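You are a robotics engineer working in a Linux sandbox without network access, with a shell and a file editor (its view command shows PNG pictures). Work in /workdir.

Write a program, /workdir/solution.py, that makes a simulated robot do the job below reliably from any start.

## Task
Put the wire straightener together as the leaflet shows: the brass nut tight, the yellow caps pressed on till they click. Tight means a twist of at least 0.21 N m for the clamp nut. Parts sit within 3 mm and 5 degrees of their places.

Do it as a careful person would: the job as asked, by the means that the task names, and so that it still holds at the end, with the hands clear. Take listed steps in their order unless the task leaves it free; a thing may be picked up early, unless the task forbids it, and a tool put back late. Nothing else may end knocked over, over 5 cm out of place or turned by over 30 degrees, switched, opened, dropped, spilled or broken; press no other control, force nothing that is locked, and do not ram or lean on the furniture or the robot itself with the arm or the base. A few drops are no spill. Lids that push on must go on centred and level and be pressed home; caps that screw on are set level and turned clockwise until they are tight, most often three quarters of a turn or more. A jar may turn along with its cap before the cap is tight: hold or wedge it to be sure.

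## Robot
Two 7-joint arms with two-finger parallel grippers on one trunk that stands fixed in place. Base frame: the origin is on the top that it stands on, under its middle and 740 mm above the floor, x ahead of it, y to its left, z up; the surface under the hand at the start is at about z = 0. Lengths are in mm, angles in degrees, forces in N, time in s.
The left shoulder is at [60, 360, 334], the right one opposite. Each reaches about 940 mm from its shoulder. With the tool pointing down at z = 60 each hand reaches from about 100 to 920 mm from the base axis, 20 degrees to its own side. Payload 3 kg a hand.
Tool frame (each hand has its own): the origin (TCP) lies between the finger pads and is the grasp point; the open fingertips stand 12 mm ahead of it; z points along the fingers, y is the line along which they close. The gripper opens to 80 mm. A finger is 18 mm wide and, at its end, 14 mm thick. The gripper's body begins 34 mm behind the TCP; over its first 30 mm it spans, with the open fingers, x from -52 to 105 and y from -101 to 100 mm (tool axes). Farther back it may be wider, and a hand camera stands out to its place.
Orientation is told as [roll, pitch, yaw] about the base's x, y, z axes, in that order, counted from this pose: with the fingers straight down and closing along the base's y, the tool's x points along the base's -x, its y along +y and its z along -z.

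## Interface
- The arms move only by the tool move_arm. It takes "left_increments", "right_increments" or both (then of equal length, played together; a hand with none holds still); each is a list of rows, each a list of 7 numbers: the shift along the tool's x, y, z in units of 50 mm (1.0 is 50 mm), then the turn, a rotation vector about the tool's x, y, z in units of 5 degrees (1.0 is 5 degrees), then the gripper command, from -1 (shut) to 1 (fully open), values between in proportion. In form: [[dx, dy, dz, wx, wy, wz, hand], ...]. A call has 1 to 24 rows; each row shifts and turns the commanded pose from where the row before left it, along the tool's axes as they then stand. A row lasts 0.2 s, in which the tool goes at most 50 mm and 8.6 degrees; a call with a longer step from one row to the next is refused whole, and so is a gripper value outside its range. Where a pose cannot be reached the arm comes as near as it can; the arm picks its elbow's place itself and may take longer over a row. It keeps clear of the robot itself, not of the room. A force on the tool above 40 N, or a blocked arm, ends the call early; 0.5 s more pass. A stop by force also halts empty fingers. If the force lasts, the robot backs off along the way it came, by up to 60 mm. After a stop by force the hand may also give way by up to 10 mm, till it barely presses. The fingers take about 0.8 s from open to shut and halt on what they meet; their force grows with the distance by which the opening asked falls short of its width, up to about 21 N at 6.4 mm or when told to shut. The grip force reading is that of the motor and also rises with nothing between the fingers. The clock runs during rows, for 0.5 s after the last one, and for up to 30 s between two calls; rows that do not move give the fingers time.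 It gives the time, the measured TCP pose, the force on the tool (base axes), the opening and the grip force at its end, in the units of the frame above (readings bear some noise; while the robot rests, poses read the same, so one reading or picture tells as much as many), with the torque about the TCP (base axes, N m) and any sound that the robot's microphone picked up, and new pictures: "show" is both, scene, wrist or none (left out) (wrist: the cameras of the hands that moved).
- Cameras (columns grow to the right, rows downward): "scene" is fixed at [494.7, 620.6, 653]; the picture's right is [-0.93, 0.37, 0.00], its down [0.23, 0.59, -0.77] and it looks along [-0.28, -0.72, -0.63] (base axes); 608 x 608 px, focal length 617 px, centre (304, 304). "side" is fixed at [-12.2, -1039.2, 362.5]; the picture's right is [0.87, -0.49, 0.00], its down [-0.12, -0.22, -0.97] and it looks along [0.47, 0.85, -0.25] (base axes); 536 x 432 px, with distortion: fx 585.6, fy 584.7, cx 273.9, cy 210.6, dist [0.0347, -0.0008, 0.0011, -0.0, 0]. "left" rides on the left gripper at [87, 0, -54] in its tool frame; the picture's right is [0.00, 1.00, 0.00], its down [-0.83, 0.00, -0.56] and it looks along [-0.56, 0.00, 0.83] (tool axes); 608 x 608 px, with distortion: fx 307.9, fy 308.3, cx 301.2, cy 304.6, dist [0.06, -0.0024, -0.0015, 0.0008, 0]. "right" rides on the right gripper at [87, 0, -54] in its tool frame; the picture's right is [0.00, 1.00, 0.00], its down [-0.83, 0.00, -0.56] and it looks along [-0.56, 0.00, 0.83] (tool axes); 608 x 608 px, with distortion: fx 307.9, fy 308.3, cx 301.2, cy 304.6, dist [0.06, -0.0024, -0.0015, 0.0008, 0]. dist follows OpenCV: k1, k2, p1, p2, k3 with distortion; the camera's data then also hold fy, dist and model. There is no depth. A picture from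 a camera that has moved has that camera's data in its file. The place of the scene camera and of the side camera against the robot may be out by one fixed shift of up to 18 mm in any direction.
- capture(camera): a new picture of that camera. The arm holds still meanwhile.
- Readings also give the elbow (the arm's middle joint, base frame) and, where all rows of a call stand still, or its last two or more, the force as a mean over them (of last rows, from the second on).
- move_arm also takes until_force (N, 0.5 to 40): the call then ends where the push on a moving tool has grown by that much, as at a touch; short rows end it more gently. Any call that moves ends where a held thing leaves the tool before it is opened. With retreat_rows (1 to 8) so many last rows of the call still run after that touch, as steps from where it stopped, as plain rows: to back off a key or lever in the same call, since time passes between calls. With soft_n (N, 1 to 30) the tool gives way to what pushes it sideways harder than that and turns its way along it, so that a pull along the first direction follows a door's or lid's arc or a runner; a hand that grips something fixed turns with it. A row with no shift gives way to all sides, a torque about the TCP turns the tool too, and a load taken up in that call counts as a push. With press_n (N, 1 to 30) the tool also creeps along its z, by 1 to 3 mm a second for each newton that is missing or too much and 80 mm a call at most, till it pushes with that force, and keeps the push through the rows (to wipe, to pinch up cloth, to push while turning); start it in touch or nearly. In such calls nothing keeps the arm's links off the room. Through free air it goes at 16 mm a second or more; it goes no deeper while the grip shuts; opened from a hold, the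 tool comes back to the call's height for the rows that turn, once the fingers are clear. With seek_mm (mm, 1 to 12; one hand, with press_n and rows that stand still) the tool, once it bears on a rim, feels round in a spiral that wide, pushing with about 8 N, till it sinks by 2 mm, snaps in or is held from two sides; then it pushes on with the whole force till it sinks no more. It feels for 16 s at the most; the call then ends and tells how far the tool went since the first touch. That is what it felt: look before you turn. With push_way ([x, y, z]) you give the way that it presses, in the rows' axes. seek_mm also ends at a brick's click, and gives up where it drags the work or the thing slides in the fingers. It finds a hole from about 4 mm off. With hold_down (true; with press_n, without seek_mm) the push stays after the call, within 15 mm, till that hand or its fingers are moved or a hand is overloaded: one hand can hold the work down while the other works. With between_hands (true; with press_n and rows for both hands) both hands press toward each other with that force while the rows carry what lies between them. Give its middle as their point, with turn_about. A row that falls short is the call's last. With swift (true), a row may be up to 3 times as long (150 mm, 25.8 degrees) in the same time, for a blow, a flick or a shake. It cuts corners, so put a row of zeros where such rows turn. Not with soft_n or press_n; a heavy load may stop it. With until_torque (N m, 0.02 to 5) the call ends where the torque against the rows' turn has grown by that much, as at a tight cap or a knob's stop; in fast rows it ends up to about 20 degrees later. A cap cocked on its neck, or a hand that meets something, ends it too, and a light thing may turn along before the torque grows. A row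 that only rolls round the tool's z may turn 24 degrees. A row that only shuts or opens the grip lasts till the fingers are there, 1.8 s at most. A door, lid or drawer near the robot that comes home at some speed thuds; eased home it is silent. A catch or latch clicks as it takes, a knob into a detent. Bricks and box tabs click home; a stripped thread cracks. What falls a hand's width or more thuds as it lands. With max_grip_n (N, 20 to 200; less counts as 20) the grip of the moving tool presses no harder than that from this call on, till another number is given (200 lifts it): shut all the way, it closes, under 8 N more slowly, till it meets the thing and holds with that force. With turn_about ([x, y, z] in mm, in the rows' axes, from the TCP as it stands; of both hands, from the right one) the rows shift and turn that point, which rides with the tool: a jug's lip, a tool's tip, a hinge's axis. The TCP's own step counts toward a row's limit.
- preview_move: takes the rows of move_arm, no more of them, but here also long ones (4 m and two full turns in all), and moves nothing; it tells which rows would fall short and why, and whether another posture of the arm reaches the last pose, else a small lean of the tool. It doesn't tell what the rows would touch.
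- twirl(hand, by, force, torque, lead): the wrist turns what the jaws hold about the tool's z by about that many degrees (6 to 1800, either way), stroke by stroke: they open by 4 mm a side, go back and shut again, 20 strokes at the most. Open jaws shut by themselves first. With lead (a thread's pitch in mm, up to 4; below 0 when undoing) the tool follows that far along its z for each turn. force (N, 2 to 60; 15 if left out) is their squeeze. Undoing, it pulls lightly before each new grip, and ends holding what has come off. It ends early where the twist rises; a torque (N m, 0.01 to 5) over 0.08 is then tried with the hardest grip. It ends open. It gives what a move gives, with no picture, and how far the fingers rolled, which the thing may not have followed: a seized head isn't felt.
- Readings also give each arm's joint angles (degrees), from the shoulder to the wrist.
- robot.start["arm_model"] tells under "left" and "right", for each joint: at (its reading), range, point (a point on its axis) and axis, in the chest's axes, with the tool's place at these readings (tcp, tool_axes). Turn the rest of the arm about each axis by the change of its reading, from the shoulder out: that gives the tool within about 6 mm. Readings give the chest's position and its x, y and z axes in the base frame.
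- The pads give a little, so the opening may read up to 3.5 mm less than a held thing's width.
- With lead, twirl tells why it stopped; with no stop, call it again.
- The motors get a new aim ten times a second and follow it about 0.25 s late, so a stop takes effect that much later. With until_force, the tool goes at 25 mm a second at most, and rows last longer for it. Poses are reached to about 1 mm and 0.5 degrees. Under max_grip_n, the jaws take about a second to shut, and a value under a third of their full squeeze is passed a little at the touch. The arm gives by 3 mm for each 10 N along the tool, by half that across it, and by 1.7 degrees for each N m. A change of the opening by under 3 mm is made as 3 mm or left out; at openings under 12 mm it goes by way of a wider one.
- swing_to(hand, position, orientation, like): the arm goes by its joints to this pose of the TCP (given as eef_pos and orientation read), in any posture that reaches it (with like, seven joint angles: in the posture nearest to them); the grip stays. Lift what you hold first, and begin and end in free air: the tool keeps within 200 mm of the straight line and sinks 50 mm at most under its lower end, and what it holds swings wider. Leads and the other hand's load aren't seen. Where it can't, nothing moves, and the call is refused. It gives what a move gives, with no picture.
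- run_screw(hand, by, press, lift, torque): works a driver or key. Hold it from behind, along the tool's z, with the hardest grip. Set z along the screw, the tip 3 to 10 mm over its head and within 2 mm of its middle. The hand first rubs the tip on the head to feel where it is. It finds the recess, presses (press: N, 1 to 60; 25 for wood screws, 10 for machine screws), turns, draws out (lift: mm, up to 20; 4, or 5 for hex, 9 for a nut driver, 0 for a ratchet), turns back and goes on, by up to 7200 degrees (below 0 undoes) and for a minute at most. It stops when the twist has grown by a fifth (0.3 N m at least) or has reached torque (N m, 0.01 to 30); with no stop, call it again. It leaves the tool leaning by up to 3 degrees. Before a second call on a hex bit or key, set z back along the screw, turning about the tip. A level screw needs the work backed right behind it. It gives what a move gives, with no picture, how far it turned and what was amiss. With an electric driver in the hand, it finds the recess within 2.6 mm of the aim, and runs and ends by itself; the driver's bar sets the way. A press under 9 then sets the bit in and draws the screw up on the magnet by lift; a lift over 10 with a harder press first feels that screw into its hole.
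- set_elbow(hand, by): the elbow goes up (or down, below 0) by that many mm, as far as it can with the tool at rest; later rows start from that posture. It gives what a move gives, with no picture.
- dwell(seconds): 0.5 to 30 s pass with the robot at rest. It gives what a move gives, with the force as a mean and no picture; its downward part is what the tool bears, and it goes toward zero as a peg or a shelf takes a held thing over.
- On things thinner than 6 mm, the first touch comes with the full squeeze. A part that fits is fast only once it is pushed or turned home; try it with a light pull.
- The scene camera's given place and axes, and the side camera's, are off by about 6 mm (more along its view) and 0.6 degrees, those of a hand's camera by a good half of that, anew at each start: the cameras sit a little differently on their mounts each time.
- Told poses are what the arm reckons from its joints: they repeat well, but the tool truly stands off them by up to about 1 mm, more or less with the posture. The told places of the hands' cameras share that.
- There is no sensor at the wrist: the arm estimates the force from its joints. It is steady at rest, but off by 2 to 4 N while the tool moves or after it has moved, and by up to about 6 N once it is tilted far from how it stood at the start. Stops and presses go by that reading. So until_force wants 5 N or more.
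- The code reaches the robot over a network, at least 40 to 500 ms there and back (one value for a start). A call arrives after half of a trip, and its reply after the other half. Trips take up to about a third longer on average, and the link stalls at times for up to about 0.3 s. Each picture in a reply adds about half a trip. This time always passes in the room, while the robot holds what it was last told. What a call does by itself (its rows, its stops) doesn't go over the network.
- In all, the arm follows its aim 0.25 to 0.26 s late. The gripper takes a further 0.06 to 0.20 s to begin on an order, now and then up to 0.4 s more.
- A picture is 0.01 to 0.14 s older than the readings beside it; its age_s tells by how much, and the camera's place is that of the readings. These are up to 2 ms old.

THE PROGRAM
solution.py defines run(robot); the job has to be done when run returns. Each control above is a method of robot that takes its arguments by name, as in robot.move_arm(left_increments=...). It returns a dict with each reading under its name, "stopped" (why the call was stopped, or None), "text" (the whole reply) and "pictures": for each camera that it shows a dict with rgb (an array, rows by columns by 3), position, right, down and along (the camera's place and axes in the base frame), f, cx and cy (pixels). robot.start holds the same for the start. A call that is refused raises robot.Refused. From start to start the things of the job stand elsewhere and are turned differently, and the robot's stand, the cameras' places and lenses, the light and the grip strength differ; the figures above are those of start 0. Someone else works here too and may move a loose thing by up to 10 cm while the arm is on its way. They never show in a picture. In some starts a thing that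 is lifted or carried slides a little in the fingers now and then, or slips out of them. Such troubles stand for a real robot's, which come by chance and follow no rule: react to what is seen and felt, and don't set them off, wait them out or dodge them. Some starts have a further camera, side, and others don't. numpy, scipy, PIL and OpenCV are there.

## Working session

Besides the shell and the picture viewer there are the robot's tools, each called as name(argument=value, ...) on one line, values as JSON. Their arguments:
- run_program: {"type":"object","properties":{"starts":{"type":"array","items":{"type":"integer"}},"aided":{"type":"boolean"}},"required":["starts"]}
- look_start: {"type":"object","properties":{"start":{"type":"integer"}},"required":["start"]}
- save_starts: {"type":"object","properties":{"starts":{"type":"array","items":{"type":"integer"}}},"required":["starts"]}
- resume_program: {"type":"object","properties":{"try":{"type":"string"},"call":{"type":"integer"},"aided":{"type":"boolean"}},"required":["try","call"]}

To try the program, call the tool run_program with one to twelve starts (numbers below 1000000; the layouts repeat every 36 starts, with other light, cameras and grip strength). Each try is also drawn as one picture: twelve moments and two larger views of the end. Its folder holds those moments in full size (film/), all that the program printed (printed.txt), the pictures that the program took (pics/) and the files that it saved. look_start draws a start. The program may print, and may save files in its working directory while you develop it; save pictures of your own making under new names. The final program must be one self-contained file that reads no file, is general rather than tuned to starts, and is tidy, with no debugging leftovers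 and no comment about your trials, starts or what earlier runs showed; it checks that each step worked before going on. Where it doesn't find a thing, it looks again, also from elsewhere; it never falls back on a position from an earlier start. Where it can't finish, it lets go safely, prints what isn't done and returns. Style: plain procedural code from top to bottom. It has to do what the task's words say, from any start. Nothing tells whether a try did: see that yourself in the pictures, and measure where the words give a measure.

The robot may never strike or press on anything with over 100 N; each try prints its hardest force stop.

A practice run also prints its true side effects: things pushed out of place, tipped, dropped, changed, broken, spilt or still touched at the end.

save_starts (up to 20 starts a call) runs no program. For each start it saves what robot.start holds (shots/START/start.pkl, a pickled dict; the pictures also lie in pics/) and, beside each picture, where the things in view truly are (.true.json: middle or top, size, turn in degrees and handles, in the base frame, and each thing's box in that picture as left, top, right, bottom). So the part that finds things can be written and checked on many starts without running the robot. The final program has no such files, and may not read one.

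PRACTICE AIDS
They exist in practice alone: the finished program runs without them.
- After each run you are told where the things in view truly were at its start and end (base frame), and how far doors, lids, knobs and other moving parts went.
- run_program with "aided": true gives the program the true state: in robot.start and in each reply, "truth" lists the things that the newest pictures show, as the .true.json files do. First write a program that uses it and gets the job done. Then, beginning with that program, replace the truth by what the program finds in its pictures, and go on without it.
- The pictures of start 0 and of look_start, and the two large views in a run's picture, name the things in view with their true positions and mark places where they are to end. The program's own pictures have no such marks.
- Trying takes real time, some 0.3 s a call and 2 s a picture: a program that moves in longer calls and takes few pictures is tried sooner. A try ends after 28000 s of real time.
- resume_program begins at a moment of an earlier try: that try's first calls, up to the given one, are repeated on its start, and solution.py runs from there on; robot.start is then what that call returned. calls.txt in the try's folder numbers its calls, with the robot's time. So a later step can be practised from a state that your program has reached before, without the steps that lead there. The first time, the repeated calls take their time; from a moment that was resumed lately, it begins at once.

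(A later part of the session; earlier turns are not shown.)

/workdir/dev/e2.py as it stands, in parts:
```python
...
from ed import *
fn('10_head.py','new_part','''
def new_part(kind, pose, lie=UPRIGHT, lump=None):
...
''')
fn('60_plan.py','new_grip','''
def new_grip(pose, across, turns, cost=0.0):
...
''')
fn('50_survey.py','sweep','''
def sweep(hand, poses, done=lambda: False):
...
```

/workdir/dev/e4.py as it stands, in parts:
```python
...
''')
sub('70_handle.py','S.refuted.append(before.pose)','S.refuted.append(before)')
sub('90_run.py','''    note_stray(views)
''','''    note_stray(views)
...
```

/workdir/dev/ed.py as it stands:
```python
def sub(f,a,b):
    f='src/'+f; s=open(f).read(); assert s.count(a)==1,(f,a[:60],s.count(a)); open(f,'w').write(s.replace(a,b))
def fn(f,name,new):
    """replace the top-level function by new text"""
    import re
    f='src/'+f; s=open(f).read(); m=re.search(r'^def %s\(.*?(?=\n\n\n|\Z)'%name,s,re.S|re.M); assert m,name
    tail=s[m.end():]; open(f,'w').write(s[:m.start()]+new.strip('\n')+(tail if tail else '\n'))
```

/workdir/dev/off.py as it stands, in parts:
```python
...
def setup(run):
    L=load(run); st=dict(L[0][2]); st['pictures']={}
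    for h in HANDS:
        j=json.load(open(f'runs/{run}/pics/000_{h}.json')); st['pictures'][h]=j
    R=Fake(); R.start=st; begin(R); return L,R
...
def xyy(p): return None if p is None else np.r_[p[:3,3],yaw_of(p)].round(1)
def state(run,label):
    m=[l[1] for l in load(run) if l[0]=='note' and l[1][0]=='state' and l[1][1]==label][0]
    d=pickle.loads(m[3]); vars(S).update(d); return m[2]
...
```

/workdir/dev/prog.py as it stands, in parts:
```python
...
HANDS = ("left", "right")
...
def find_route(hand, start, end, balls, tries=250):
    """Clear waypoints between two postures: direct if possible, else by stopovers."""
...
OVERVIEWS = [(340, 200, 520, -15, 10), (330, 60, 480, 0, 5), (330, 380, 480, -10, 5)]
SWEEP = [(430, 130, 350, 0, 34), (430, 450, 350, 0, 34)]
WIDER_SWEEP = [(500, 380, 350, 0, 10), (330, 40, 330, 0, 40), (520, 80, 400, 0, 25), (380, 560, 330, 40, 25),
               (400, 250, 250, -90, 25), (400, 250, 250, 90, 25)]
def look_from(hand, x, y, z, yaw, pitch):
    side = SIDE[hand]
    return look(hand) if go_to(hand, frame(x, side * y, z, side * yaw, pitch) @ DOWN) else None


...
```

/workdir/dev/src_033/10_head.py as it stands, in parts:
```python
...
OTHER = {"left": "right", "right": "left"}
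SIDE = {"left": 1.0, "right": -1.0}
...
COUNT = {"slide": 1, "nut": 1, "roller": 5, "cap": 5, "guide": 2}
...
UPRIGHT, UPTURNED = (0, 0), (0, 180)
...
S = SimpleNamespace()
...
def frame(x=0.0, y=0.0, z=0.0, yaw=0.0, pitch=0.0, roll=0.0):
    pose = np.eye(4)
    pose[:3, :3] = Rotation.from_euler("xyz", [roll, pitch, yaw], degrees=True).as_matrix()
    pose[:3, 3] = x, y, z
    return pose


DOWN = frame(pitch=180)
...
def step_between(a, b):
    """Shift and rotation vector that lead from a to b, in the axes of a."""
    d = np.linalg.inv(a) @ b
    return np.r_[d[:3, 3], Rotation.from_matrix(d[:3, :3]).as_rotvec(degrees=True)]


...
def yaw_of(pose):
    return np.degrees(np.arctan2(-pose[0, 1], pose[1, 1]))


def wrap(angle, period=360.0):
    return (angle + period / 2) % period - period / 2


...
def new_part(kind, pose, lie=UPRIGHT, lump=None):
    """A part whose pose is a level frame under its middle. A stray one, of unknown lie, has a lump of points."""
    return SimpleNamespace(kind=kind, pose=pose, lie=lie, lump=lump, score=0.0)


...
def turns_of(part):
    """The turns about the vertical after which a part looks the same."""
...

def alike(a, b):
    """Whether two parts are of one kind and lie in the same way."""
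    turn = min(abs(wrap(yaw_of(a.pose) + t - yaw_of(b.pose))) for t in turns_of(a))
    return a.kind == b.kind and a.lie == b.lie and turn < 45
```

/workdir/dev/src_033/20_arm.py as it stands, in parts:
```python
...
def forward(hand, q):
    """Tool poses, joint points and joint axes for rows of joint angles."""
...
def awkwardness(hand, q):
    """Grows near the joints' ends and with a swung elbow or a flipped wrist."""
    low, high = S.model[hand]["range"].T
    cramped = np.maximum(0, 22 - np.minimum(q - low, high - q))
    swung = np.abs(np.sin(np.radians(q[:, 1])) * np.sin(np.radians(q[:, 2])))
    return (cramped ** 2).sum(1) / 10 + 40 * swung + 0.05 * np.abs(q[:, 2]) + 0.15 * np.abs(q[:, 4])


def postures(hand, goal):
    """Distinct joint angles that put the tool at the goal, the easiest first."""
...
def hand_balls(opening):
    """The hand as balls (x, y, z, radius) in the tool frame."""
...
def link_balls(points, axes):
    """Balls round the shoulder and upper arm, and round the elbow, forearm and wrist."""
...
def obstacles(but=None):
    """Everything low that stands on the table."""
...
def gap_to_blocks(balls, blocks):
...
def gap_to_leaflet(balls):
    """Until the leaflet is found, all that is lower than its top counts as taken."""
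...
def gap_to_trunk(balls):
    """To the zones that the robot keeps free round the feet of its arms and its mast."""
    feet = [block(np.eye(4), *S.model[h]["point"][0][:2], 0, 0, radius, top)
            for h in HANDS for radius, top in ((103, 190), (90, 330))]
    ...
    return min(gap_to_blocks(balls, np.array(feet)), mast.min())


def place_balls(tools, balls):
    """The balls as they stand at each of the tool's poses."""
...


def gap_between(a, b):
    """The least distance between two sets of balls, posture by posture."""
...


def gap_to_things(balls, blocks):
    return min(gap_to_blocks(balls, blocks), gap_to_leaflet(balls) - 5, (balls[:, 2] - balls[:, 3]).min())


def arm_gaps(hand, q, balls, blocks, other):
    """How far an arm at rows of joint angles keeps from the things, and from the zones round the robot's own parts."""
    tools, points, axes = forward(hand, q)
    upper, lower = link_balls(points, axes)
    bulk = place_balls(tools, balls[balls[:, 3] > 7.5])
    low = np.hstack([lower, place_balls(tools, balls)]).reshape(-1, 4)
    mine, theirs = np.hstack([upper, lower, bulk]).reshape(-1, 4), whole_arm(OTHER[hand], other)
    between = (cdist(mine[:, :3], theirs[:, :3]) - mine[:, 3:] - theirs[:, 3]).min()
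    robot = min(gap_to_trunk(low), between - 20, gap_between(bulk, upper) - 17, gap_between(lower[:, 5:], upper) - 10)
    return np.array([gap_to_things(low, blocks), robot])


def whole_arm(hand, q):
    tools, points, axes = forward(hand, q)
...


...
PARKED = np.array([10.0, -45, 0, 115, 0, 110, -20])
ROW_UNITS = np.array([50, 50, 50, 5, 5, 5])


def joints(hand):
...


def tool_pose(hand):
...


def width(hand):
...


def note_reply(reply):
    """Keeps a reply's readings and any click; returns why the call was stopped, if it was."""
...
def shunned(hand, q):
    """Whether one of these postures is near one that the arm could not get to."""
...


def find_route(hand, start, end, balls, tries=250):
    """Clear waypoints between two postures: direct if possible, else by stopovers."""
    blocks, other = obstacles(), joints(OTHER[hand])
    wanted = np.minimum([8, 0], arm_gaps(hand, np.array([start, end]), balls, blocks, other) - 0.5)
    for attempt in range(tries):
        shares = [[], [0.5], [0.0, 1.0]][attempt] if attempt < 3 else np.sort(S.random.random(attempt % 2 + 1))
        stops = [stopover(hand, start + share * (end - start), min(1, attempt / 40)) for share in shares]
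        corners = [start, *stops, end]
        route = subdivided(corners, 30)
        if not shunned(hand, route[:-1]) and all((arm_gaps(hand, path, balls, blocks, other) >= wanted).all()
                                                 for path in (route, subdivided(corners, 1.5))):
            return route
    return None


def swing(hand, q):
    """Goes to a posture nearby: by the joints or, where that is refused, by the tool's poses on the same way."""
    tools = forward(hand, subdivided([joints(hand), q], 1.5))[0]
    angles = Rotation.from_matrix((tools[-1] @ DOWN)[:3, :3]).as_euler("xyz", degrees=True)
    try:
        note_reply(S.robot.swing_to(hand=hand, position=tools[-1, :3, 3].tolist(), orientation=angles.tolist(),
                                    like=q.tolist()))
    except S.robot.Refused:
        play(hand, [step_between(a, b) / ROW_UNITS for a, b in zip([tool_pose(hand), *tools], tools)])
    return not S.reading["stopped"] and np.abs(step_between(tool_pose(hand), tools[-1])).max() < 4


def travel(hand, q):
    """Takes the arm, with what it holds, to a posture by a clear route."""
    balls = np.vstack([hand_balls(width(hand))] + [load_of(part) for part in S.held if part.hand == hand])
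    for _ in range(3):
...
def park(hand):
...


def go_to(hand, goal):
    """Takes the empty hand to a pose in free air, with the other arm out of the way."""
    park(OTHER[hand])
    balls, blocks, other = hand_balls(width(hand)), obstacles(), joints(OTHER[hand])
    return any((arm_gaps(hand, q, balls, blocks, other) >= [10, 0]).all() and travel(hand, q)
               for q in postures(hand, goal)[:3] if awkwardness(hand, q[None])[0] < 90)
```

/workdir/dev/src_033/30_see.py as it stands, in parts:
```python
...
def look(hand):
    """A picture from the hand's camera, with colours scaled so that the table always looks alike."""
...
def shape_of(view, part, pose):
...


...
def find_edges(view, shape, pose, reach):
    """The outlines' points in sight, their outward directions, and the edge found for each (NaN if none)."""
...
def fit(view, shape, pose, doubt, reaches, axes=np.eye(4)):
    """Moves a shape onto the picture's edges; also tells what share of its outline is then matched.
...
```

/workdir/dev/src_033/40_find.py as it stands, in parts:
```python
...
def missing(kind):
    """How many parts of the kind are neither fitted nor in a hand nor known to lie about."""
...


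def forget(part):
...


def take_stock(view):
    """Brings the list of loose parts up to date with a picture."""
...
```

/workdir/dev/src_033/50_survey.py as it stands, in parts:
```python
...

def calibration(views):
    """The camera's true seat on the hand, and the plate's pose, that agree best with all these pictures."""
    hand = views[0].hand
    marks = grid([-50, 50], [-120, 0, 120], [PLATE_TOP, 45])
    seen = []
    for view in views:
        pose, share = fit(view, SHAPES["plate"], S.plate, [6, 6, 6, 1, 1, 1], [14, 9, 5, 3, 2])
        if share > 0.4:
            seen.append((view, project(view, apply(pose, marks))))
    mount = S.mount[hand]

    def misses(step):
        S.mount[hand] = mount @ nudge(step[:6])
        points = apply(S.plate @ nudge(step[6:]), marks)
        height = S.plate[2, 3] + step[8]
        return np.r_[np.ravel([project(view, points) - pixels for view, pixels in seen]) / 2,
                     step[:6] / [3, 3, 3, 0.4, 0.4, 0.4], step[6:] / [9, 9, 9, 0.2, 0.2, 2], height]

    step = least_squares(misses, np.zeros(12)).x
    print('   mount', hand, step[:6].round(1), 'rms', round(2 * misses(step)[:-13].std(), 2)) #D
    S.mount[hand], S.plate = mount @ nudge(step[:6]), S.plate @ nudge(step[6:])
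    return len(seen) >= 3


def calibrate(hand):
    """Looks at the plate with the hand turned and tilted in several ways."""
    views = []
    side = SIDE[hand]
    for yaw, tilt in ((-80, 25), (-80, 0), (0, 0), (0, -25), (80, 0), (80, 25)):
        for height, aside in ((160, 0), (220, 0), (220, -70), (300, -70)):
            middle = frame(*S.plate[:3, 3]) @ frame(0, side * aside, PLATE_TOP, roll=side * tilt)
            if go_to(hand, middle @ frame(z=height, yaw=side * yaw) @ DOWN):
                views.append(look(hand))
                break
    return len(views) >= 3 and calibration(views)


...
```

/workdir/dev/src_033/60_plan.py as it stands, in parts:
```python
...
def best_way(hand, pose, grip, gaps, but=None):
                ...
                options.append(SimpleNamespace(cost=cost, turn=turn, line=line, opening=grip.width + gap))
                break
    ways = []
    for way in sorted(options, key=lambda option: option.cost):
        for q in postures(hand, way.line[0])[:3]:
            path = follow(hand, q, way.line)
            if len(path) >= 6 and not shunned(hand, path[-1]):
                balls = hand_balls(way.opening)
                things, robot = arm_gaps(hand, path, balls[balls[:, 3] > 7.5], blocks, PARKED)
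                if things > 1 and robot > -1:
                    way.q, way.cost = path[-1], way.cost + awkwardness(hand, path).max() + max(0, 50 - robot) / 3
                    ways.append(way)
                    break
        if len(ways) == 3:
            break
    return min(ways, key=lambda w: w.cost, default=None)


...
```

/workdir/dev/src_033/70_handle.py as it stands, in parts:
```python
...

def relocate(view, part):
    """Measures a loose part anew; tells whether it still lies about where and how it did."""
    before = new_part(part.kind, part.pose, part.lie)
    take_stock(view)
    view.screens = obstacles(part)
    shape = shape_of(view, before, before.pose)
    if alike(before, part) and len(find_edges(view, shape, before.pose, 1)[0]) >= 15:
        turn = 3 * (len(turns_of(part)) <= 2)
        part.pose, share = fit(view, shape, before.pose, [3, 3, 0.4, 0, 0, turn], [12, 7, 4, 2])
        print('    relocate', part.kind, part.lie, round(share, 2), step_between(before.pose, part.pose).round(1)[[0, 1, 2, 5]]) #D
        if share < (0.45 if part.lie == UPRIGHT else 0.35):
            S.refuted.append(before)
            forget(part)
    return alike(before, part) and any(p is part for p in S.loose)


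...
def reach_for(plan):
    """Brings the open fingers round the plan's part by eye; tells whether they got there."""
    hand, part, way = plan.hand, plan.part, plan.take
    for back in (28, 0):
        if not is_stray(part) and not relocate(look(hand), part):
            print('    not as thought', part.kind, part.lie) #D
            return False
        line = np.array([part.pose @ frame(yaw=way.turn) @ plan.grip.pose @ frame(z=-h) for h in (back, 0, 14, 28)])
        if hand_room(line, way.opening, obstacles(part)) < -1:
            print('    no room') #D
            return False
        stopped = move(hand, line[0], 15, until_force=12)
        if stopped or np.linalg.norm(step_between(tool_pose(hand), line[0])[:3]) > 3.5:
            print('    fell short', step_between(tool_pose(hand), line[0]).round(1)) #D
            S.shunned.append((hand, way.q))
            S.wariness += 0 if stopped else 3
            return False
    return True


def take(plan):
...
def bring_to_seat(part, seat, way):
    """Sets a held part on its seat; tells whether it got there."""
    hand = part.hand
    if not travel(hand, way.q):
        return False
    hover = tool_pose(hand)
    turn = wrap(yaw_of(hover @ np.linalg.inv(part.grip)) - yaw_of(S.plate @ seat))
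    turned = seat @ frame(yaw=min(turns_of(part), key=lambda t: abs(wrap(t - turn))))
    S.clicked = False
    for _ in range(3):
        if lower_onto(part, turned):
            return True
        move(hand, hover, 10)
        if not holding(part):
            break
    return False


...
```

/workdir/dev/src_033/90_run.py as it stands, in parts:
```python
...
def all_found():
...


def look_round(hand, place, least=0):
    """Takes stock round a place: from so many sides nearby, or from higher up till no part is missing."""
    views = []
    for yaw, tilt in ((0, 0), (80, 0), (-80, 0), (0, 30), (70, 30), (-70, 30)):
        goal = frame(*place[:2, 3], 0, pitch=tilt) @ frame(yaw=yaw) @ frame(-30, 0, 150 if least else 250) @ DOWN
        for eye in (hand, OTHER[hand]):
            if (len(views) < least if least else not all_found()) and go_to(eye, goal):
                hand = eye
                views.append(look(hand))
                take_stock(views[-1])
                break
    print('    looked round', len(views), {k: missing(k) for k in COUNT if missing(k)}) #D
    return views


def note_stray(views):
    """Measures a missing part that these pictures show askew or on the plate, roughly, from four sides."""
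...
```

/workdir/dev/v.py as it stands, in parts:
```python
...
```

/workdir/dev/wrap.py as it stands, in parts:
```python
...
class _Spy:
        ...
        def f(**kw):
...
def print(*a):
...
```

```bash
cd /workdir && cat > /tmp/e1.py <<'E'
import sys; sys.path.insert(0,'dev')
from ed import *
sub('10_head.py','''def alike(a, b):
    """Whether two parts are of one kind and lie in the same way."""
    turn = min(abs(wrap(yaw_of(a.pose) + t - yaw_of(b.pose))) for t in turns_of(a))
    return a.kind == b.kind and a.lie == b.lie and turn < 45''','''def turned_toward(part, pose, target):
    """Of the poses in which a part looks as it does in this one, that which is turned most like the target."""
    return pose @ frame(yaw=min(turns_of(part), key=lambda t: abs(wrap(yaw_of(pose) + t - yaw_of(target)))))


def alike(a, b):
    """Whether two parts are of one kind and lie in the same way."""
    turn = wrap(yaw_of(turned_toward(a, a.pose, b.pose)) - yaw_of(b.pose))
    return a.kind == b.kind and a.lie == b.lie and abs(turn) < 45''')
fn('20_arm.py','gap_to_things','''@@DEL@@''')
sub('20_arm.py','@@DEL@@\n\n\n','')
fn('20_arm.py','arm_gaps','''
def arm_gaps(hand, q, balls, blocks, other):
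    """How far an arm at rows of joint angles keeps from the things, the robot's own zones and the table."""
    tools, points, axes = forward(hand, q)
    upper, lower = link_balls(points, axes)
    bulk = place_balls(tools, balls[balls[:, 3] > 7.5])
    low = np.hstack([lower, place_balls(tools, balls)]).reshape(-1, 4)
    mine, theirs = np.hstack([upper, lower, bulk]).reshape(-1, 4), whole_arm(OTHER[hand], other)
    between = (cdist(mine[:, :3], theirs[:, :3]) - mine[:, 3:] - theirs[:, 3]).min()
    things = min(gap_to_blocks(low, blocks), gap_to_leaflet(low) - 5)
    robot = min(gap_to_trunk(low), between - 20, gap_between(bulk, upper) - 17, gap_between(lower[:, 5:], upper) - 10)
    return np.array([things, robot, (low[:, 2] - low[:, 3]).min()])
''')
sub('20_arm.py','''ROW_UNITS = np.array([50, 50, 50, 5, 5, 5])
''','''ROW_UNITS = np.array([50, 50, 50, 5, 5, 5])
FREE_AIR = np.array([8.0, 0.0, 68.0])
''')
fn('20_arm.py','play','''
def increments(hand, rows):
    """Rows of shifts and turns as the robot takes them, with the present grip."""
    return {hand + "_increments": [[float(v) for v in row] + [float(S.opening[hand] / 40 - 1)] for row in rows]}


def play(hand, rows, **options):
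    """Runs rows of shifts and turns; returns why they stopped early, if so."""
    for i in range(0, len(rows), 24):
        if note_reply(S.robot.move_arm(**increments(hand, rows[i:i + 24]), **options)):
            break
    return S.reading["stopped"]
''')
sub('20_arm.py','''    wanted = np.minimum([8, 0], arm_gaps(hand, np.array([start, end]), balls, blocks, other) - 0.5)
    for attempt in range(tries):
''','''    wanted = np.minimum(FREE_AIR, arm_gaps(hand, np.array([start, end]), balls, blocks, other) - 0.5)
    for attempt in range(tries):
''')
fn('20_arm.py','swing','''
def swing(hand, q):
    """Goes to a posture nearby: by the joints or, where that is refused, by the tool's poses on the same way."""
    tools = forward(hand, np.linspace(joints(hand), q, 25)[1:])[0]
    angles = Rotation.from_matrix((tools[-1] @ DOWN)[:3, :3]).as_euler("xyz", degrees=True)
    try:
        note_reply(S.robot.swing_to(hand=hand, position=tools[-1, :3, 3].tolist(), orientation=angles.tolist(),
                                    like=q.tolist()))
    except S.robot.Refused:
        rows = [step_between(a, b) / ROW_UNITS for a, b in zip([tool_pose(hand), *tools], tools)]
        if "every row is in reach" not in S.robot.preview_move(**increments(hand, rows))["text"]:
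            return False
        play(hand, rows)
    return not S.reading["stopped"] and np.abs(step_between(tool_pose(hand), tools[-1])).max() < 4
''')
fn('20_arm.py','go_to','''
def go_to(hand, goal):
    """Takes the empty hand to a pose in free air by an easy posture, with the other arm out of the way."""
    balls, blocks = hand_balls(width(hand)), obstacles()
    for q in postures(hand, goal)[:3]:
        if awkwardness(hand, q[None])[0] < 45 and (arm_gaps(hand, q, balls, blocks, PARKED) >= FREE_AIR).all():
            park(OTHER[hand])
            if travel(hand, q):
                return True
    return False
''')
sub('60_plan.py','''                things, robot = arm_gaps(hand, path, balls[balls[:, 3] > 7.5], blocks, PARKED)
                if things > 1 and robot > -1:''','''                things, robot, table = arm_gaps(hand, path, balls[balls[:, 3] > 7.5], blocks, PARKED)
                if min(things, table) > 1 and robot > -1:''')
sub('50_survey.py','''def calibration(views):''','''def look_at(hand, place, height, wrist, tilt):
    """A picture of a place from above, with the wrist turned from the arm's bearing and the hand leaning outward."""
    x, y = place[:2, 3] - S.model[hand]["point"][0][:2]
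    for further, higher in ((0, 0), (12, 0), (0, 70), (24, 70), (-15, 70)):
        outward = frame(*place[:2, 3], 0, np.degrees(np.arctan2(y, x)), tilt + further)
        if go_to(hand, outward @ frame(yaw=SIDE[hand] * wrist) @ frame(-15, 0, height + higher) @ DOWN):
            return look(hand)
    return None


def calibration(views):''')
fn('50_survey.py','calibrate','''
def calibrate(hand):
    """Looks at the plate with the hand turned and tilted in several ways."""
    angles = ((-125, 25), (-125, 0), (-45, 0), (-45, 25), (35, 25), (35, 0))
    views = list(filter(None, [look_at(hand, S.plate, 176, wrist, tilt) for wrist, tilt in angles]))
    return len(views) >= 3 and calibration(views)
''')
fn('90_run.py','look_round','''
def look_round(hand, place, least=0):
    """Takes stock round a place: from so many sides nearby, or from higher up till no part is missing."""
    views = []
    for wrist, tilt in ((-45, 0), (45, 0), (-135, 0), (-135, 30), (-45, 30), (45, 30)):
        for eye in (hand, OTHER[hand]):
            wanted = len(views) < least if least else not all_found()
            view = wanted and look_at(eye, place, 150 if least else 250, wrist, tilt)
            if view:
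                hand = eye
                take_stock(view)
                views.append(view)
                break
    print('    looked round', len(views), {k: missing(k) for k in COUNT if missing(k)}) #D
    return views
''')
sub('70_handle.py','''    turn = wrap(yaw_of(hover @ np.linalg.inv(part.grip)) - yaw_of(S.plate @ seat))
    turned = seat @ frame(yaw=min(turns_of(part), key=lambda t: abs(wrap(t - turn))))
''','''    turned = turned_toward(part, seat, np.linalg.inv(S.plate) @ hover @ np.linalg.inv(part.grip))
''')
fn('70_handle.py','relocate','''
def refute(part):
    """Gives up a belief about a part, so that the next search doesn't come to the same one."""
    S.refuted.append(part)
    forget(part)


def relocate(view, part):
    """Measures a loose part anew; tells whether it still lies about where and how it did."""
    before = new_part(part.kind, part.pose, part.lie)
    take_stock(view)
    if not alike(before, part) or all(p is not part for p in S.loose):
        return False
    view.screens = obstacles(part)
    shape = shape_of(view, before, before.pose)
    starts = before.pose, turned_toward(part, part.pose, before.pose)
    part.pose, share = starts[1], 1.0
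    if len(find_edges(view, shape, before.pose, 1)[0]) >= 15:
        doubt = [3, 3, 0.4, 0, 0, 3 * (len(turns_of(part)) <= 2)]
        part.pose, share = max((fit(view, shape, start, doubt, [12, 7, 4, 2]) for start in starts), key=lambda f: f[1])
        print('    relocate', part.kind, part.lie, round(share, 2), step_between(before.pose, part.pose).round(1)[[0, 1, 2, 5]]) #D
    if share < (0.45 if part.lie == UPRIGHT else 0.35):
        refute(part)
        return False
    return True
''')
sub('70_handle.py','''            S.shunned.append((hand, way.q))
            S.wariness += 0 if stopped else 3
            return False
''','''            S.shunned.append((hand, way.q))
            S.wariness += 0 if stopped else 3
            if stopped and part.lie != UPRIGHT:
                refute(part)
            return False
''')
E
python3 /tmp/e1.py && python3 dev/build.py dbg && grep -n "gap_to_things\|arm_gaps" src/*.py | cut -c 1-170
```

```text
src/20_arm.py:185:def arm_gaps(hand, q, balls, blocks, other):
src/20_arm.py:292:    wanted = np.minimum(FREE_AIR, arm_gaps(hand, np.array([start, end]), balls, blocks, other) - 0.5)
src/20_arm.py:298:        if not shunned(hand, route[:-1]) and all((arm_gaps(hand, path, balls, blocks, other) >= wanted).all()
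src/20_arm.py:344:        if awkwardness(hand, q[None])[0] < 45 and (arm_gaps(hand, q, balls, blocks, PARKED) >= FREE_AIR).all():
src/60_plan.py:102:                things, robot, table = arm_gaps(hand, path, balls[balls[:, 3] > 7.5], blocks, PARKED)
```

```bash
cd /workdir && cat > dev/t27.py <<'E'
"""route search on recorded journeys"""
from off import *
import prog
cnt=[0]; _so=prog.stopover
def so(*a): cnt[0]+=1; return _so(*a)
prog.stopover=so
for run in sys.argv[1:]:
    L,R=setup(run); state(run,'step0'); seq=None; res=[]; prev=S.reading=L[0][2]
    def fx():
        for p in S.loose+S.fitted+S.held:
            if not hasattr(p,'lump'): p.lump=None
    fx(); started=False
    for name,kw,r in L[1:]:
        if name=='note':
            if kw[0]=='state': vars(S).update({k:v for k,v in pickle.loads(kw[3]).items() if k!='reading'}); fx(); started=True
            continue
        if isinstance(r,str) or 'left_eef_pos' not in r and name!='capture': continue
        if seq and not(name=='swing_to' and kw['hand']==seq[0]):
            h,r0,n=seq; seq=None
            if started:
                S.reading=r0; a=joints(h); b=np.array(prev[h+'_joint angles']); S.shunned=[]
                o=[]
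                for fl in (0,68):
                    prog.FREE_AIR[2]=fl; cnt[0]=0; t=time.time()
                    rt=find_route(h,a,b,hand_balls(width(h)))
                    o+=[-1 if rt is None else len(rt),cnt[0],time.time()-t]
                res.append(o)
        if name=='swing_to': seq=(kw['hand'],prev,1) if not seq else seq
        if 'left_eef_pos' in r: prev=r
    res=np.array(res); print(run,len(res),'fail',(res[:,[0,3]]<0).sum(0),'legs',res[:,[0,3]].sum(0),'stops',res[:,[1,4]].sum(0),res[:,[1,4]].max(0),'t',res[:,[2,5]].sum(0),flush=True)
E
export OMP_NUM_THREADS=1; (python3 dev/t27.py 029_start2{4,5,6,7,8,9} > /tmp/a.txt & python3 dev/t27.py 029_start3{0,1,2,3,4,5} > /tmp/b.txt; wait); cat /tmp/a.txt /tmp/b.txt
```

```text
029_start24 93 fail [0 0] legs [347. 352.] stops [ 64. 145.] [29. 27.] t [4.62 5.35]
029_start25 35 fail [0 0] legs [95. 95.] stops [1. 3.] [1. 1.] t [1.71 1.66]
029_start26 39 fail [0 0] legs [105. 109.] stops [ 1. 43.] [ 1. 38.] t [1.62 2.02]
029_start27 31 fail [0 0] legs [80. 80.] stops [0. 1.] [0. 1.] t [0.97 0.97]
029_start28 41 fail [0 0] legs [134. 133.] stops [21. 26.] [20. 14.] t [2.27 2.33]
029_start29 39 fail [0 0] legs [156. 164.] stops [28. 55.] [11. 17.] t [1.74 1.88]
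029_start30 41 fail [0 0] legs [107. 108.] stops [3. 4.] [3. 3.] t [1.53 1.56]
029_start31 44 fail [0 0] legs [133. 133.] stops [0. 0.] [0. 0.] t [1.87 1.82]
029_start32 41 fail [0 0] legs [160. 161.] stops [56. 79.] [23. 39.] t [2.69 2.75]
029_start33 44 fail [0 0] legs [133. 133.] stops [0. 1.] [0. 1.] t [1.67 1.69]
029_start34 39 fail [0 0] legs [107. 108.] stops [0. 2.] [0. 1.] t [1.58 1.6 ]
029_start35 35 fail [0 0] legs [101. 101.] stops [0. 0.] [0. 0.] t [1.3  1.27]
```

```bash
cd /workdir && cat > dev/t28.py <<'E'
"""which places can be looked at"""
from off import *
import prog
run='033_start42'
L,R=setup(run); state(run,'step0'); S.loose=[]
prog.park=lambda h:True; prog.travel=lambda h,q:True; prog.look=lambda h:True; prog.width=lambda h:60
print(xyy(S.leaflet),xyy(S.plate))
for x in range(620,20,-70):
    o=[]
    for y in range(630,-631,-70):
        n=sum(any(look_at(h,frame(x,y),150,w,t) for h in HANDS) for w,t in ((-45, 0), (45, 0), (-135, 0), (-135, 30), (-45, 30), (45, 30)))
        o.append(n)
    print('%4d'%x,*o,flush=True)
for h in HANDS:
    for p in OVERVIEWS+SWEEP+WIDER_SWEEP: print(h,p,look_from(h,*p))
E
export OMP_NUM_THREADS=1; time python3 dev/t28.py
```

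```text
[467.3  41.1   0.    4.1] [272.5  99.9  -0.1  -0.2]
 620 6 6 6 6 6 4 2 2 0 0 0 1 3 6 6 6 6 6 6
 550 6 6 6 6 5 3 3 2 2 3 3 3 3 6 6 6 6 6 6
 480 6 6 6 6 5 3 3 4 4 4 4 5 4 6 6 6 6 6 6
 410 6 6 6 6 6 6 6 5 5 6 6 6 6 6 6 6 6 6 6
 340 6 6 6 6 6 6 6 6 6 6 6 6 6 6 6 6 6 6 6
 270 6 6 6 6 6 6 6 6 6 6 6 6 6 6 6 6 6 6 6
 200 6 6 6 6 6 6 6 6 6 6 6 6 6 6 6 6 6 6 6
 130 6 6 6 3 3 4 6 6 6 6 6 6 6 4 3 3 6 6 6
  60 6 6 6 3 2 3 2 4 4 4 4 4 3 3 0 3 6 6 6
left (340, 200, 520, -15, 10) True
left (330, 60, 480, 0, 5) True
left (330, 380, 480, -10, 5) True
left (430, 130, 350, 0, 34) True
left (430, 450, 350, 0, 34) True
left (500, 380, 350, 0, 10) True
left (330, 40, 330, 0, 40) True
left (520, 80, 400, 0, 25) True
left (380, 560, 330, 40, 25) True
left (400, 250, 250, -90, 25) True
left (400, 250, 250, 90, 25) True
right (340, 200, 520, -15, 10) True
right (330, 60, 480, 0, 5) True
right (330, 380, 480, -10, 5) True
right (430, 130, 350, 0, 34) True
right (430, 450, 350, 0, 34) True
right (500, 380, 350, 0, 10) True
right (330, 40, 330, 0, 40) True
right (520, 80, 400, 0, 25) True
right (380, 560, 330, 40, 25) True
right (400, 250, 250, -90, 25) True
right (400, 250, 250, 90, 25) True
real	2m32.786s
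user	2m32.432s
sys	0m0.293s
```

```bash
cd /workdir && for s in 36 37 38 39 40 41; do echo "== $s"; grep -v "in hand\|  plate \|  rest \|  seen \|twirl\|heard\| ! \|relocate\| grip \|mount\|  put \|pressed" runs/033_start$s/dbg.txt | awk '/DROP/{f=1} f' | cut -c 1-120 | awk '{k=$0; sub(/^ *[0-9]+ +[0-9]+ /,"",k); if(k!=p) print; p=k}' | grep -v "plan .* (0, 0) .* lean 0 w [0-9]* [0-9]* z [0-9]* $" | head -34; done
```

```text
== 36
 139   225   DROP nut 34 153
 142   229   LOST nut [356.  52. 109.] 0.0
 146   234     looked round 0 {}
 154   247     looked round 2 {'roller': 1}
 154   247     found nut (0, 78) [258. 101.   0.] -26 0.52
 154   247   plan nut (0, 78) right 178 [258. 101.   0.] lean 0 w 41 65 z 21 [200.   0.]
 184   301     looked round 2 {}
 192   315     found nut (0, 78) [201.   2.   0.] 91 0.54
 201   328     looked round 2 {}
 201   328     found roller (0, 0) [536. 161.   0.] 0 0.93
 201   328   plan nut (0, 78) right 210 [201.   2.   0.] lean 32 w 31 55 z 17 [200.   0.]
 235   390     looked round 2 {}
 243   405     found nut (0, 0) [203.   5.   0.] 0 0.59
 334   727   DROP roller -59 15
 337   733   LOST roller [262. -87.  92.] 0.0
 341   738     looked round 0 {}
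 356   763     looked round 2 {}
 356   763     found roller (0, 0) [ 146. -136.    0.] 0 0.96
 372   793   LOST roller [247. -75.  92.] 0.0
 376   798     looked round 0 {}
 390   820     looked round 2 {}
 390   820     found roller (0, 0) [ 217. -100.    0.] 0 0.97
 430   892   DROP roller 70 -5
 433   896   LOST roller [ 393. -104.   93.] 0.0
 455   928     looked round 4 {}
 462   939     looked round 2 {}
 462   939     found roller (0, 0) [496. -95.   0.] 0 0.98
 462   939   plan roller (0, 0) left 218 [496. -95.   0.] lean 0 w 40 64 z 14 [323.  98.]
 489   991     looked round 0 {}
 507  1020     looked round 2 {}
 507  1020     found roller (0, 0) [322.  99.   0.] 0 0.96
 534  1064   plan roller (0, 0) right 189 [102. 222.   0.] lean 14 w 40 64 z 16 [317.  95.]
 555  1107     looked round 0 {}
 563  1118     looked round 2 {}
== 37
 100   139   DROP slide 49 -83
 103   143   LOST slide [371. -32. 106.] 0.0
 114   156     looked round 2 {}
 129   178     found slide (0, 0) [403. -42.   0.] 171 0.52
 149   206     looked round 2 {}
 149   206     found cap (0, 0) [429. -96.   0.] 0 0.83
 149   206   plan slide (0, 0) right 190 [403. -42.   0.] lean 0 w 10 34 z 28 [ 337. -168.]
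 160   226     not as thought slide (0, 0)
 179   254     looked round 3 {'slide': 1}
 179   254     suspect slide [402. -30.  27.] 770
 198   280     looked round 4 {'slide': 1}
 198   280     stray slide [411. -27.   0.] [ 85.  142.5 132.5] 34750
 198   280   plan cap (0, 0) right 282 [429. -96.   0.] lean 0 w 22 36 z 16 [ 320. -164.]
 206   298     fell short [ 0.4  1.4 17.7  0.1  0.2 -0.2]
 212   304     looked round 1 {}
 218   312     looked round 2 {}
 218   312     found slide (0, 0) [411. -28.   0.] -11 0.6
 218   312   plan slide (0, 0) right 304 [411. -28.   0.] lean 14 w 10 18 z 28 [ 320. -236.]
 223   324     not as thought slide (0, 0)
 246   360     looked round 4 {'slide': 1}
 246   360     suspect slide [403. -31.  23.] 595
 265   388     looked round 4 {'slide': 1}
 265   388     stray slide [413. -27.  -2.] [ 85.  142.5 135. ] 35647
 265   388   plan cap (0, 0) right 268 [433. -99.   0.] lean 0 w 22 46 z 16 [ 322. -163.]
 272   404     fell short [ 0.4  1.  18.1  0.1 -0.   0. ]
 278   411     looked round 1 {}
 284   419     looked round 2 {}
 284   419     found slide (0, 0) [411. -28.   0.] -11 0.62
 284   419   plan slide (0, 0) left 264 [411. -28.   0.] lean 14 w 10 18 z 28 [ 351. -182.]
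 293   436     not as thought slide (0, 0)
 316   472     looked round 4 {'slide': 1}
 316   472     suspect slide [404. -29.  25.] 644
 334   497     looked round 4 {'slide': 1}
 334   497     stray slide [413. -27.  -0.] [ 85.  142.5 135. ] 34980
== 38
 165   380   DROP roller 60 -3
 168   384   LOST roller [383.  45.  92.] 0.0
 172   388     looked round 0 {}
 182   400     looked round 2 {}
 182   400     found roller (0, 0) [462. -47.   0.] 0 0.94
 245   496   DROP roller 33 -30
 248   500   LOST roller [356.  18.  92.] 0.0
 283   543     looked round 6 {'roller': 1}
 283   543     suspect roller [353.  15.  40.] 59
 306   572     looked round 4 {'roller': 1}
 306   572     stray roller [355.  15.  40.] [30. 30. 65.] 1658
 306   572   plan roller stray right 331 [355.  15.  25.] lean 0 w 38 62 z 45 [440.   0.]
 324   605     looked round 0 {}
 336   621     looked round 2 {}
 336   621     found roller (0, 0) [442.   1.   0.] 0 0.96
 408   736     seek [0.8 0.5 0.2] [-5.3, -4.4, 7.3]
 430   766     seek [ 1.7  0.3 -2.5] [-1.5, 0.7, -1.5]
 447   791   DROP cap -67 -67
 458   806     looked round 0 {}
 466   815     looked round 2 {}
 466   815     found cap (0, 0) [443.   2.   0.] 0 0.94
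 488   848     seek [ 1.7  0.1 -0.6] [-1.5, 0.8, -0.6]
 545   924   plan cap (0, 0) left 191 [ 160. -249.    0.] lean 14 w 22 46 z 16 [437.   5.]
 562   953     looked round 0 {}
 570   961     looked round 2 {}
 570   961     found cap (0, 0) [441.   0.   0.] 0 0.93
 592   992     seek [ 1.1  0.1 -0.4] [-0.8, 1.0, -1.6]
 627  1041     not as thought guide (0, 0)
 668  1095     looked round 5 {'guide': 1}
 668  1095     suspect guide [264. 386.  22.] 32
 683  1115     looked round 3 {'guide': 1}
 683  1115     stray guide [266. 386.  16.] [30.  20.  52.5] 1236
 683  1115   plan guide stray left 376 [266. 386.   0.] lean 0 w 18 42 z 20 [440.   0.]
 705  1159     looked round 0 {}
== 39
 353   665   DROP cap -20 -163
 356   669   LOST cap [252. -62.  95.] 0.0
 360   673     looked round 0 {}
 368   683     looked round 2 {}
 368   683     found cap (0, 0) [252. -61.   0.] 0 0.92
 386   709     seek [ 0.6  0.5 -1.5] [-2.2, 0.1, 1.9]
 414   752     seek [ 1.1 -0.5 -1.7] [-2.3, -0.6, 4.2]
 447   796   plan cap (0, 0) left 188 [ 132. -232.    0.] lean 14 w 22 46 z 16 [377. -75.]
 459   818   LOST cap [330. -97.  93.] 0.0
 463   822     looked round 0 {}
 477   839     looked round 2 {}
 477   839     found cap (0, 180) [336. -70.   0.] 0 0.95
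 477   839   plan cap (0, 180) left 185 [336. -70.   0.] lean 48 w 22 46 z 17 [384. -74.]
 503   881     looked round 0 {}
 521   904     looked round 2 {}
 521   904     found cap (0, 90) [382. -78.   0.] -120 0.93
 521   904   plan cap (0, 90) left 207 [382. -78.   0.] lean 48 w 22 46 z 17 [382. -84.]
 546   943     looked round 0 {}
 565   968     looked round 2 {}
 565   968     found cap (0, 0) [380. -80.   0.] 0 0.9
 584   997   DROP cap 19 75
 587  1001   LOST cap [291. 175.  94.] 0.0
 629  1054     looked round 6 {'cap': 1}
 629  1054     suspect cap [279. 168.  26.] 36
 652  1084     looked round 4 {'cap': 1}
 652  1084     stray cap [279. 168.  25.] [20. 20. 50.] 697
 652  1084   no plan
 655  1120 Not done: the cap could not be fitted; 3 parts are not in place.
== 40
 109   177   DROP slide 11 -165
 112   182   LOST slide [ 334. -314.  106.] 0.0
 124   198     looked round 1 {}
 137   218     looked round 2 {}
 137   218     found slide (0, 0) [ 377. -337.    0.] -66 0.9
 299   670   DROP roller 59 106
 302   674   LOST roller [381. -43.  92.] 0.0
 326   714     looked round 4 {'roller': 1}
 326   714     suspect roller [381. -42.  28.] 55
 345   744     looked round 4 {'roller': 1}
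 345   744     stray roller [381. -43.  29.] [30.  27.5 45. ] 933
 345   744   plan roller stray right 330 [381. -43.  14.] lean 0 w 35 59 z 34 [300.  60.]
 364   784     looked round 0 {}
 370   793     looked round 2 {}
 370   793     found roller (0, 0) [300.  61.   0.] 0 0.97
 523  1042   LOST guide [363.  40.  96.] 0.0
 527  1046     looked round 0 {}
 535  1058     looked round 2 {}
 535  1058     found guide (0, 0) [363.  39.   0.] 52 0.88
 589  1147     pushed guide 15 -0.3 [-1.3, -4.9, 15.5]
 596  1158 The wire straightener is assembled.
== 41
 207   511   DROP roller 4 4
 210   515   LOST roller [327.  54.  92.] 0.0
 214   519     looked round 0 {}
 222   531     looked round 2 {}
 222   531     found roller (0, 90) [235. 100.   0.] -41 0.4
 253   587   DROP roller 73 42
 256   592   LOST roller [397.  92.  91.] 0.0
 285   634     looked round 4 {'roller': 2}
 285   634     suspect roller [488.  74.  17.] 28
 305   665     looked round 3 {'roller': 1}
 310   678    refused swing_to it found no way there; nothing moved
 330   712   plan roller (0, 0) right 214 [117. 193.   0.] lean 14 w 40 64 z 16 [201.   2.]
 357   772     looked round 1 {}
 363   780     looked round 2 {}
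 363   780     found roller (0, 0) [200.   1.   0.] 0 0.94
 371   793     looked round 2 {}
 371   793     found roller (0, 90) [241. 104.   0.] -82 0.93
 396   839     seek [-0.3  0.2  0.4] [2.5, 0.7, 0.6]
 399   842   plan roller (0, 90) right 177 [241. 104.   0.] lean 0 w 16 40 z 24 [200.   0.]
 410   864     fell short [ 0.3 -0.4 16.3 -0.2  0.2 -0.1]
 411   866   plan roller (0, 90) right 185 [241. 104.   0.] lean 0 w 16 40 z 24 [200.   0.]
 422   887     fell short [-0.   0.4 16.3 -0.1 -0.  -0.3]
 423   888   plan roller (0, 90) right 210 [241. 104.   0.] lean 0 w 16 40 z 24 [200.   0.]
 429   901     fell short [ 0.4  1.  15.8 -0.1 -0.1  0. ]
 430   903   plan roller (0, 90) right 202 [241. 104.   0.] lean 0 w 16 40 z 24 [200.   0.]
 435   913     not as thought roller (0, 0)
 450   939   LOST roller [238. 100.  91.] 0.0
 454   943     looked round 0 {}
 461   952     looked round 2 {}
 461   952     found roller (0, 0) [239. 107.   0.] 0 0.91
 482   984   plan roller (0, 0) right 250 [491.  74.   0.] lean 14 w 40 54 z 16 [205.  -3.]
 502  1021     looked round 0 {}
 514  1039     looked round 2 {}
 514  1039     found roller (0, 0) [200.   0.   0.] 0 0.94
```

```bash
cd /workdir && cat dev/capstat.py dev/t25.py; grep -n "cap" runs/033_start49/dbg.txt | grep -v plan | head -30; ls runs/033_start49; cat runs/033_start49/printed.txt | head -30
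```

```text
import glob,re
for f in sorted(glob.glob('runs/02[459]_*/dbg.txt')):
    L=open(f).read().splitlines(); out=[]; cur=None
    for l in L:
        if 'plan cap' in l or 'plan guide' in l:
            if cur: out.append(cur)
            cur='' if 'plan cap' in l else None
        if cur is None: continue
        if 'snap' in l: cur+='*'
        m=re.search(r'seen cap (\S+) \[(.*)\]',l)
        if m: cur+=' s%s'%m.group(2).split()[2]
        m=re.search(r'pushed cap (\S+) (\S+)',l)
        if m: cur+=' p%s:%s'%m.groups()
    print(f.split('/')[1],' | '.join(out))
from off import *
def capcalls(run,a,b):
    n=0; caps=[]
    for name,kw,r in load(run)[1:]:
        if name=='note' or isinstance(r,str): continue
        n+=1
        if name=='capture' and a<=n<=b: caps.append(n)
    return caps
if __name__=='__main__':
    run='033_start41'; caps=capcalls(run,360,436); print(caps)
    V=view_at(run,caps); ims=[]
    for n,v in zip(caps,V):
        use(v); P=np.array([241,104,20.]); c=project(v,P); d=depth(v,P)
        if d<20 or not (0<c[0]<608 and 0<c[1]<608): continue
        r=55*308/d; im=bright(img(v),1.3)
        p=new_part('roller',frame(241,104,0,-82),(0,90)); h=cv2.convexHull(project(v,apply(p.pose,solid_of(p))).round().astype(np.int32)); cv2.polylines(im,[h],True,(255,0,255),1)
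        im=np.ascontiguousarray(crop(im,c,r,130/r)[:258,:258]); cv2.putText(im,str(n),(5,20),0,0.7,(255,255,0),2); ims.append(im)
    tile(ims,6)
    v,=view_at('033_start38',[627]); use(v); S.refuted=[]
    print([(p.kind,xyy(p.pose),p.score) for p in S.loose])
    taken=out_of_sight(v,S.fitted)
    for hull in patches(coloured(v,'guide')&(taken==0),25):
        x=on_level(v,hull.mean(0),10)[0]
        if np.hypot(x[0]-264,x[1]-386)<40:
            for lie in [UPRIGHT]+FALLEN['guide']:
                for p in guesses(v,hull,'guide',lie): m=rate(v,hull,p); print(lie,xyy(p.pose),round(p.score,2),round(m,2))
120: 379   844     relocate cap (0, 0) 1.0 [-0.2  0.   0.1  0. ]
121: 381   847     relocate cap (0, 0) 1.0 [-0.  -0.1  0.3  0. ]
130: 396   869     seen cap 1.0 [-0.1 -0.4  0.3]
132: 399   878     relocate cap (0, 0) 1.0 [ 0.  -0.4  0.   0. ]
133: 401   881     relocate cap (0, 0) 0.99 [-0.1 -0.1  0.   0. ]
136: 405   889   LOST cap [413.  86.  78.] 0.0
139: 416   903     found cap (0, 0) [411.  83.   0.] 0 0.93
141: 420   912     relocate cap (0, 0) 0.98 [ 0.3 -0.3  0.   0. ]
142: 422   917     relocate cap (0, 0) 1.0 [-0.2  0.3  0.2  0. ]
144: 427   927   DROP cap 37 -146
145: 430   931   LOST cap [309. -46.  94.] 0.0
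146: 468   989     looked round 6 {'cap': 1}
147: 468   989     suspect cap [ 306. -228.   18.] 8
148: 497  1036     looked round 4 {'cap': 1}
149: 497  1036     stray cap [ 307. -237.    8.] [17.5 20.  62.5] 616
156: 525  1089     found cap (0, 90) [402. -60.   0.] -122 0.93
158: 537  1112     relocate cap (0, 0) 1.0 [-1.8  0.2 -0.   0. ]
159: 539  1115     relocate cap (0, 0) 1.0 [ 0.4 -0.3  0.2  0. ]
169: 555  1139     seen cap 1.0 [ 0.  -0.3 -0.3]
171: 559  1147     relocate cap (0, 0) 0.95 [ 0.1  0.2 -0.   0. ]
172: 561  1150     relocate cap (0, 0) 0.96 [ 0.7 -0.3  0.2  0. ]
181: 579  1177     seen cap 1.0 [-0.  -0.4 -0.3]
183: 587  1193     relocate cap (0, 0) 1.0 [-0.1 -0.1 -0.   0. ]
184: 589  1196     relocate cap (0, 0) 1.0 [-0.1  0.1 -0.1  0. ]
186: 596  1209   DROP cap 52 -161
187: 599  1214   LOST cap [324. -62.  94.] 0.0
190: 618  1242     found cap (0, 0) [326. -79.   0.] 0 0.95
192: 627  1257     relocate cap (0, 0) 0.95 [-1.1  0.3  0.   0. ]
193: 629  1261     relocate cap (0, 0) 0.9 [-0.2  0.5 -0.1  0. ]
201: 644  1283     seen cap 1.0 [-0.1  0.3  1. ]
calls.txt
dbg.txt
film
film.png
log.pkl
pics
printed.txt
solution.py
 802  1546 The wire straightener is assembled. real 1495 s, cpu 164 s
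```

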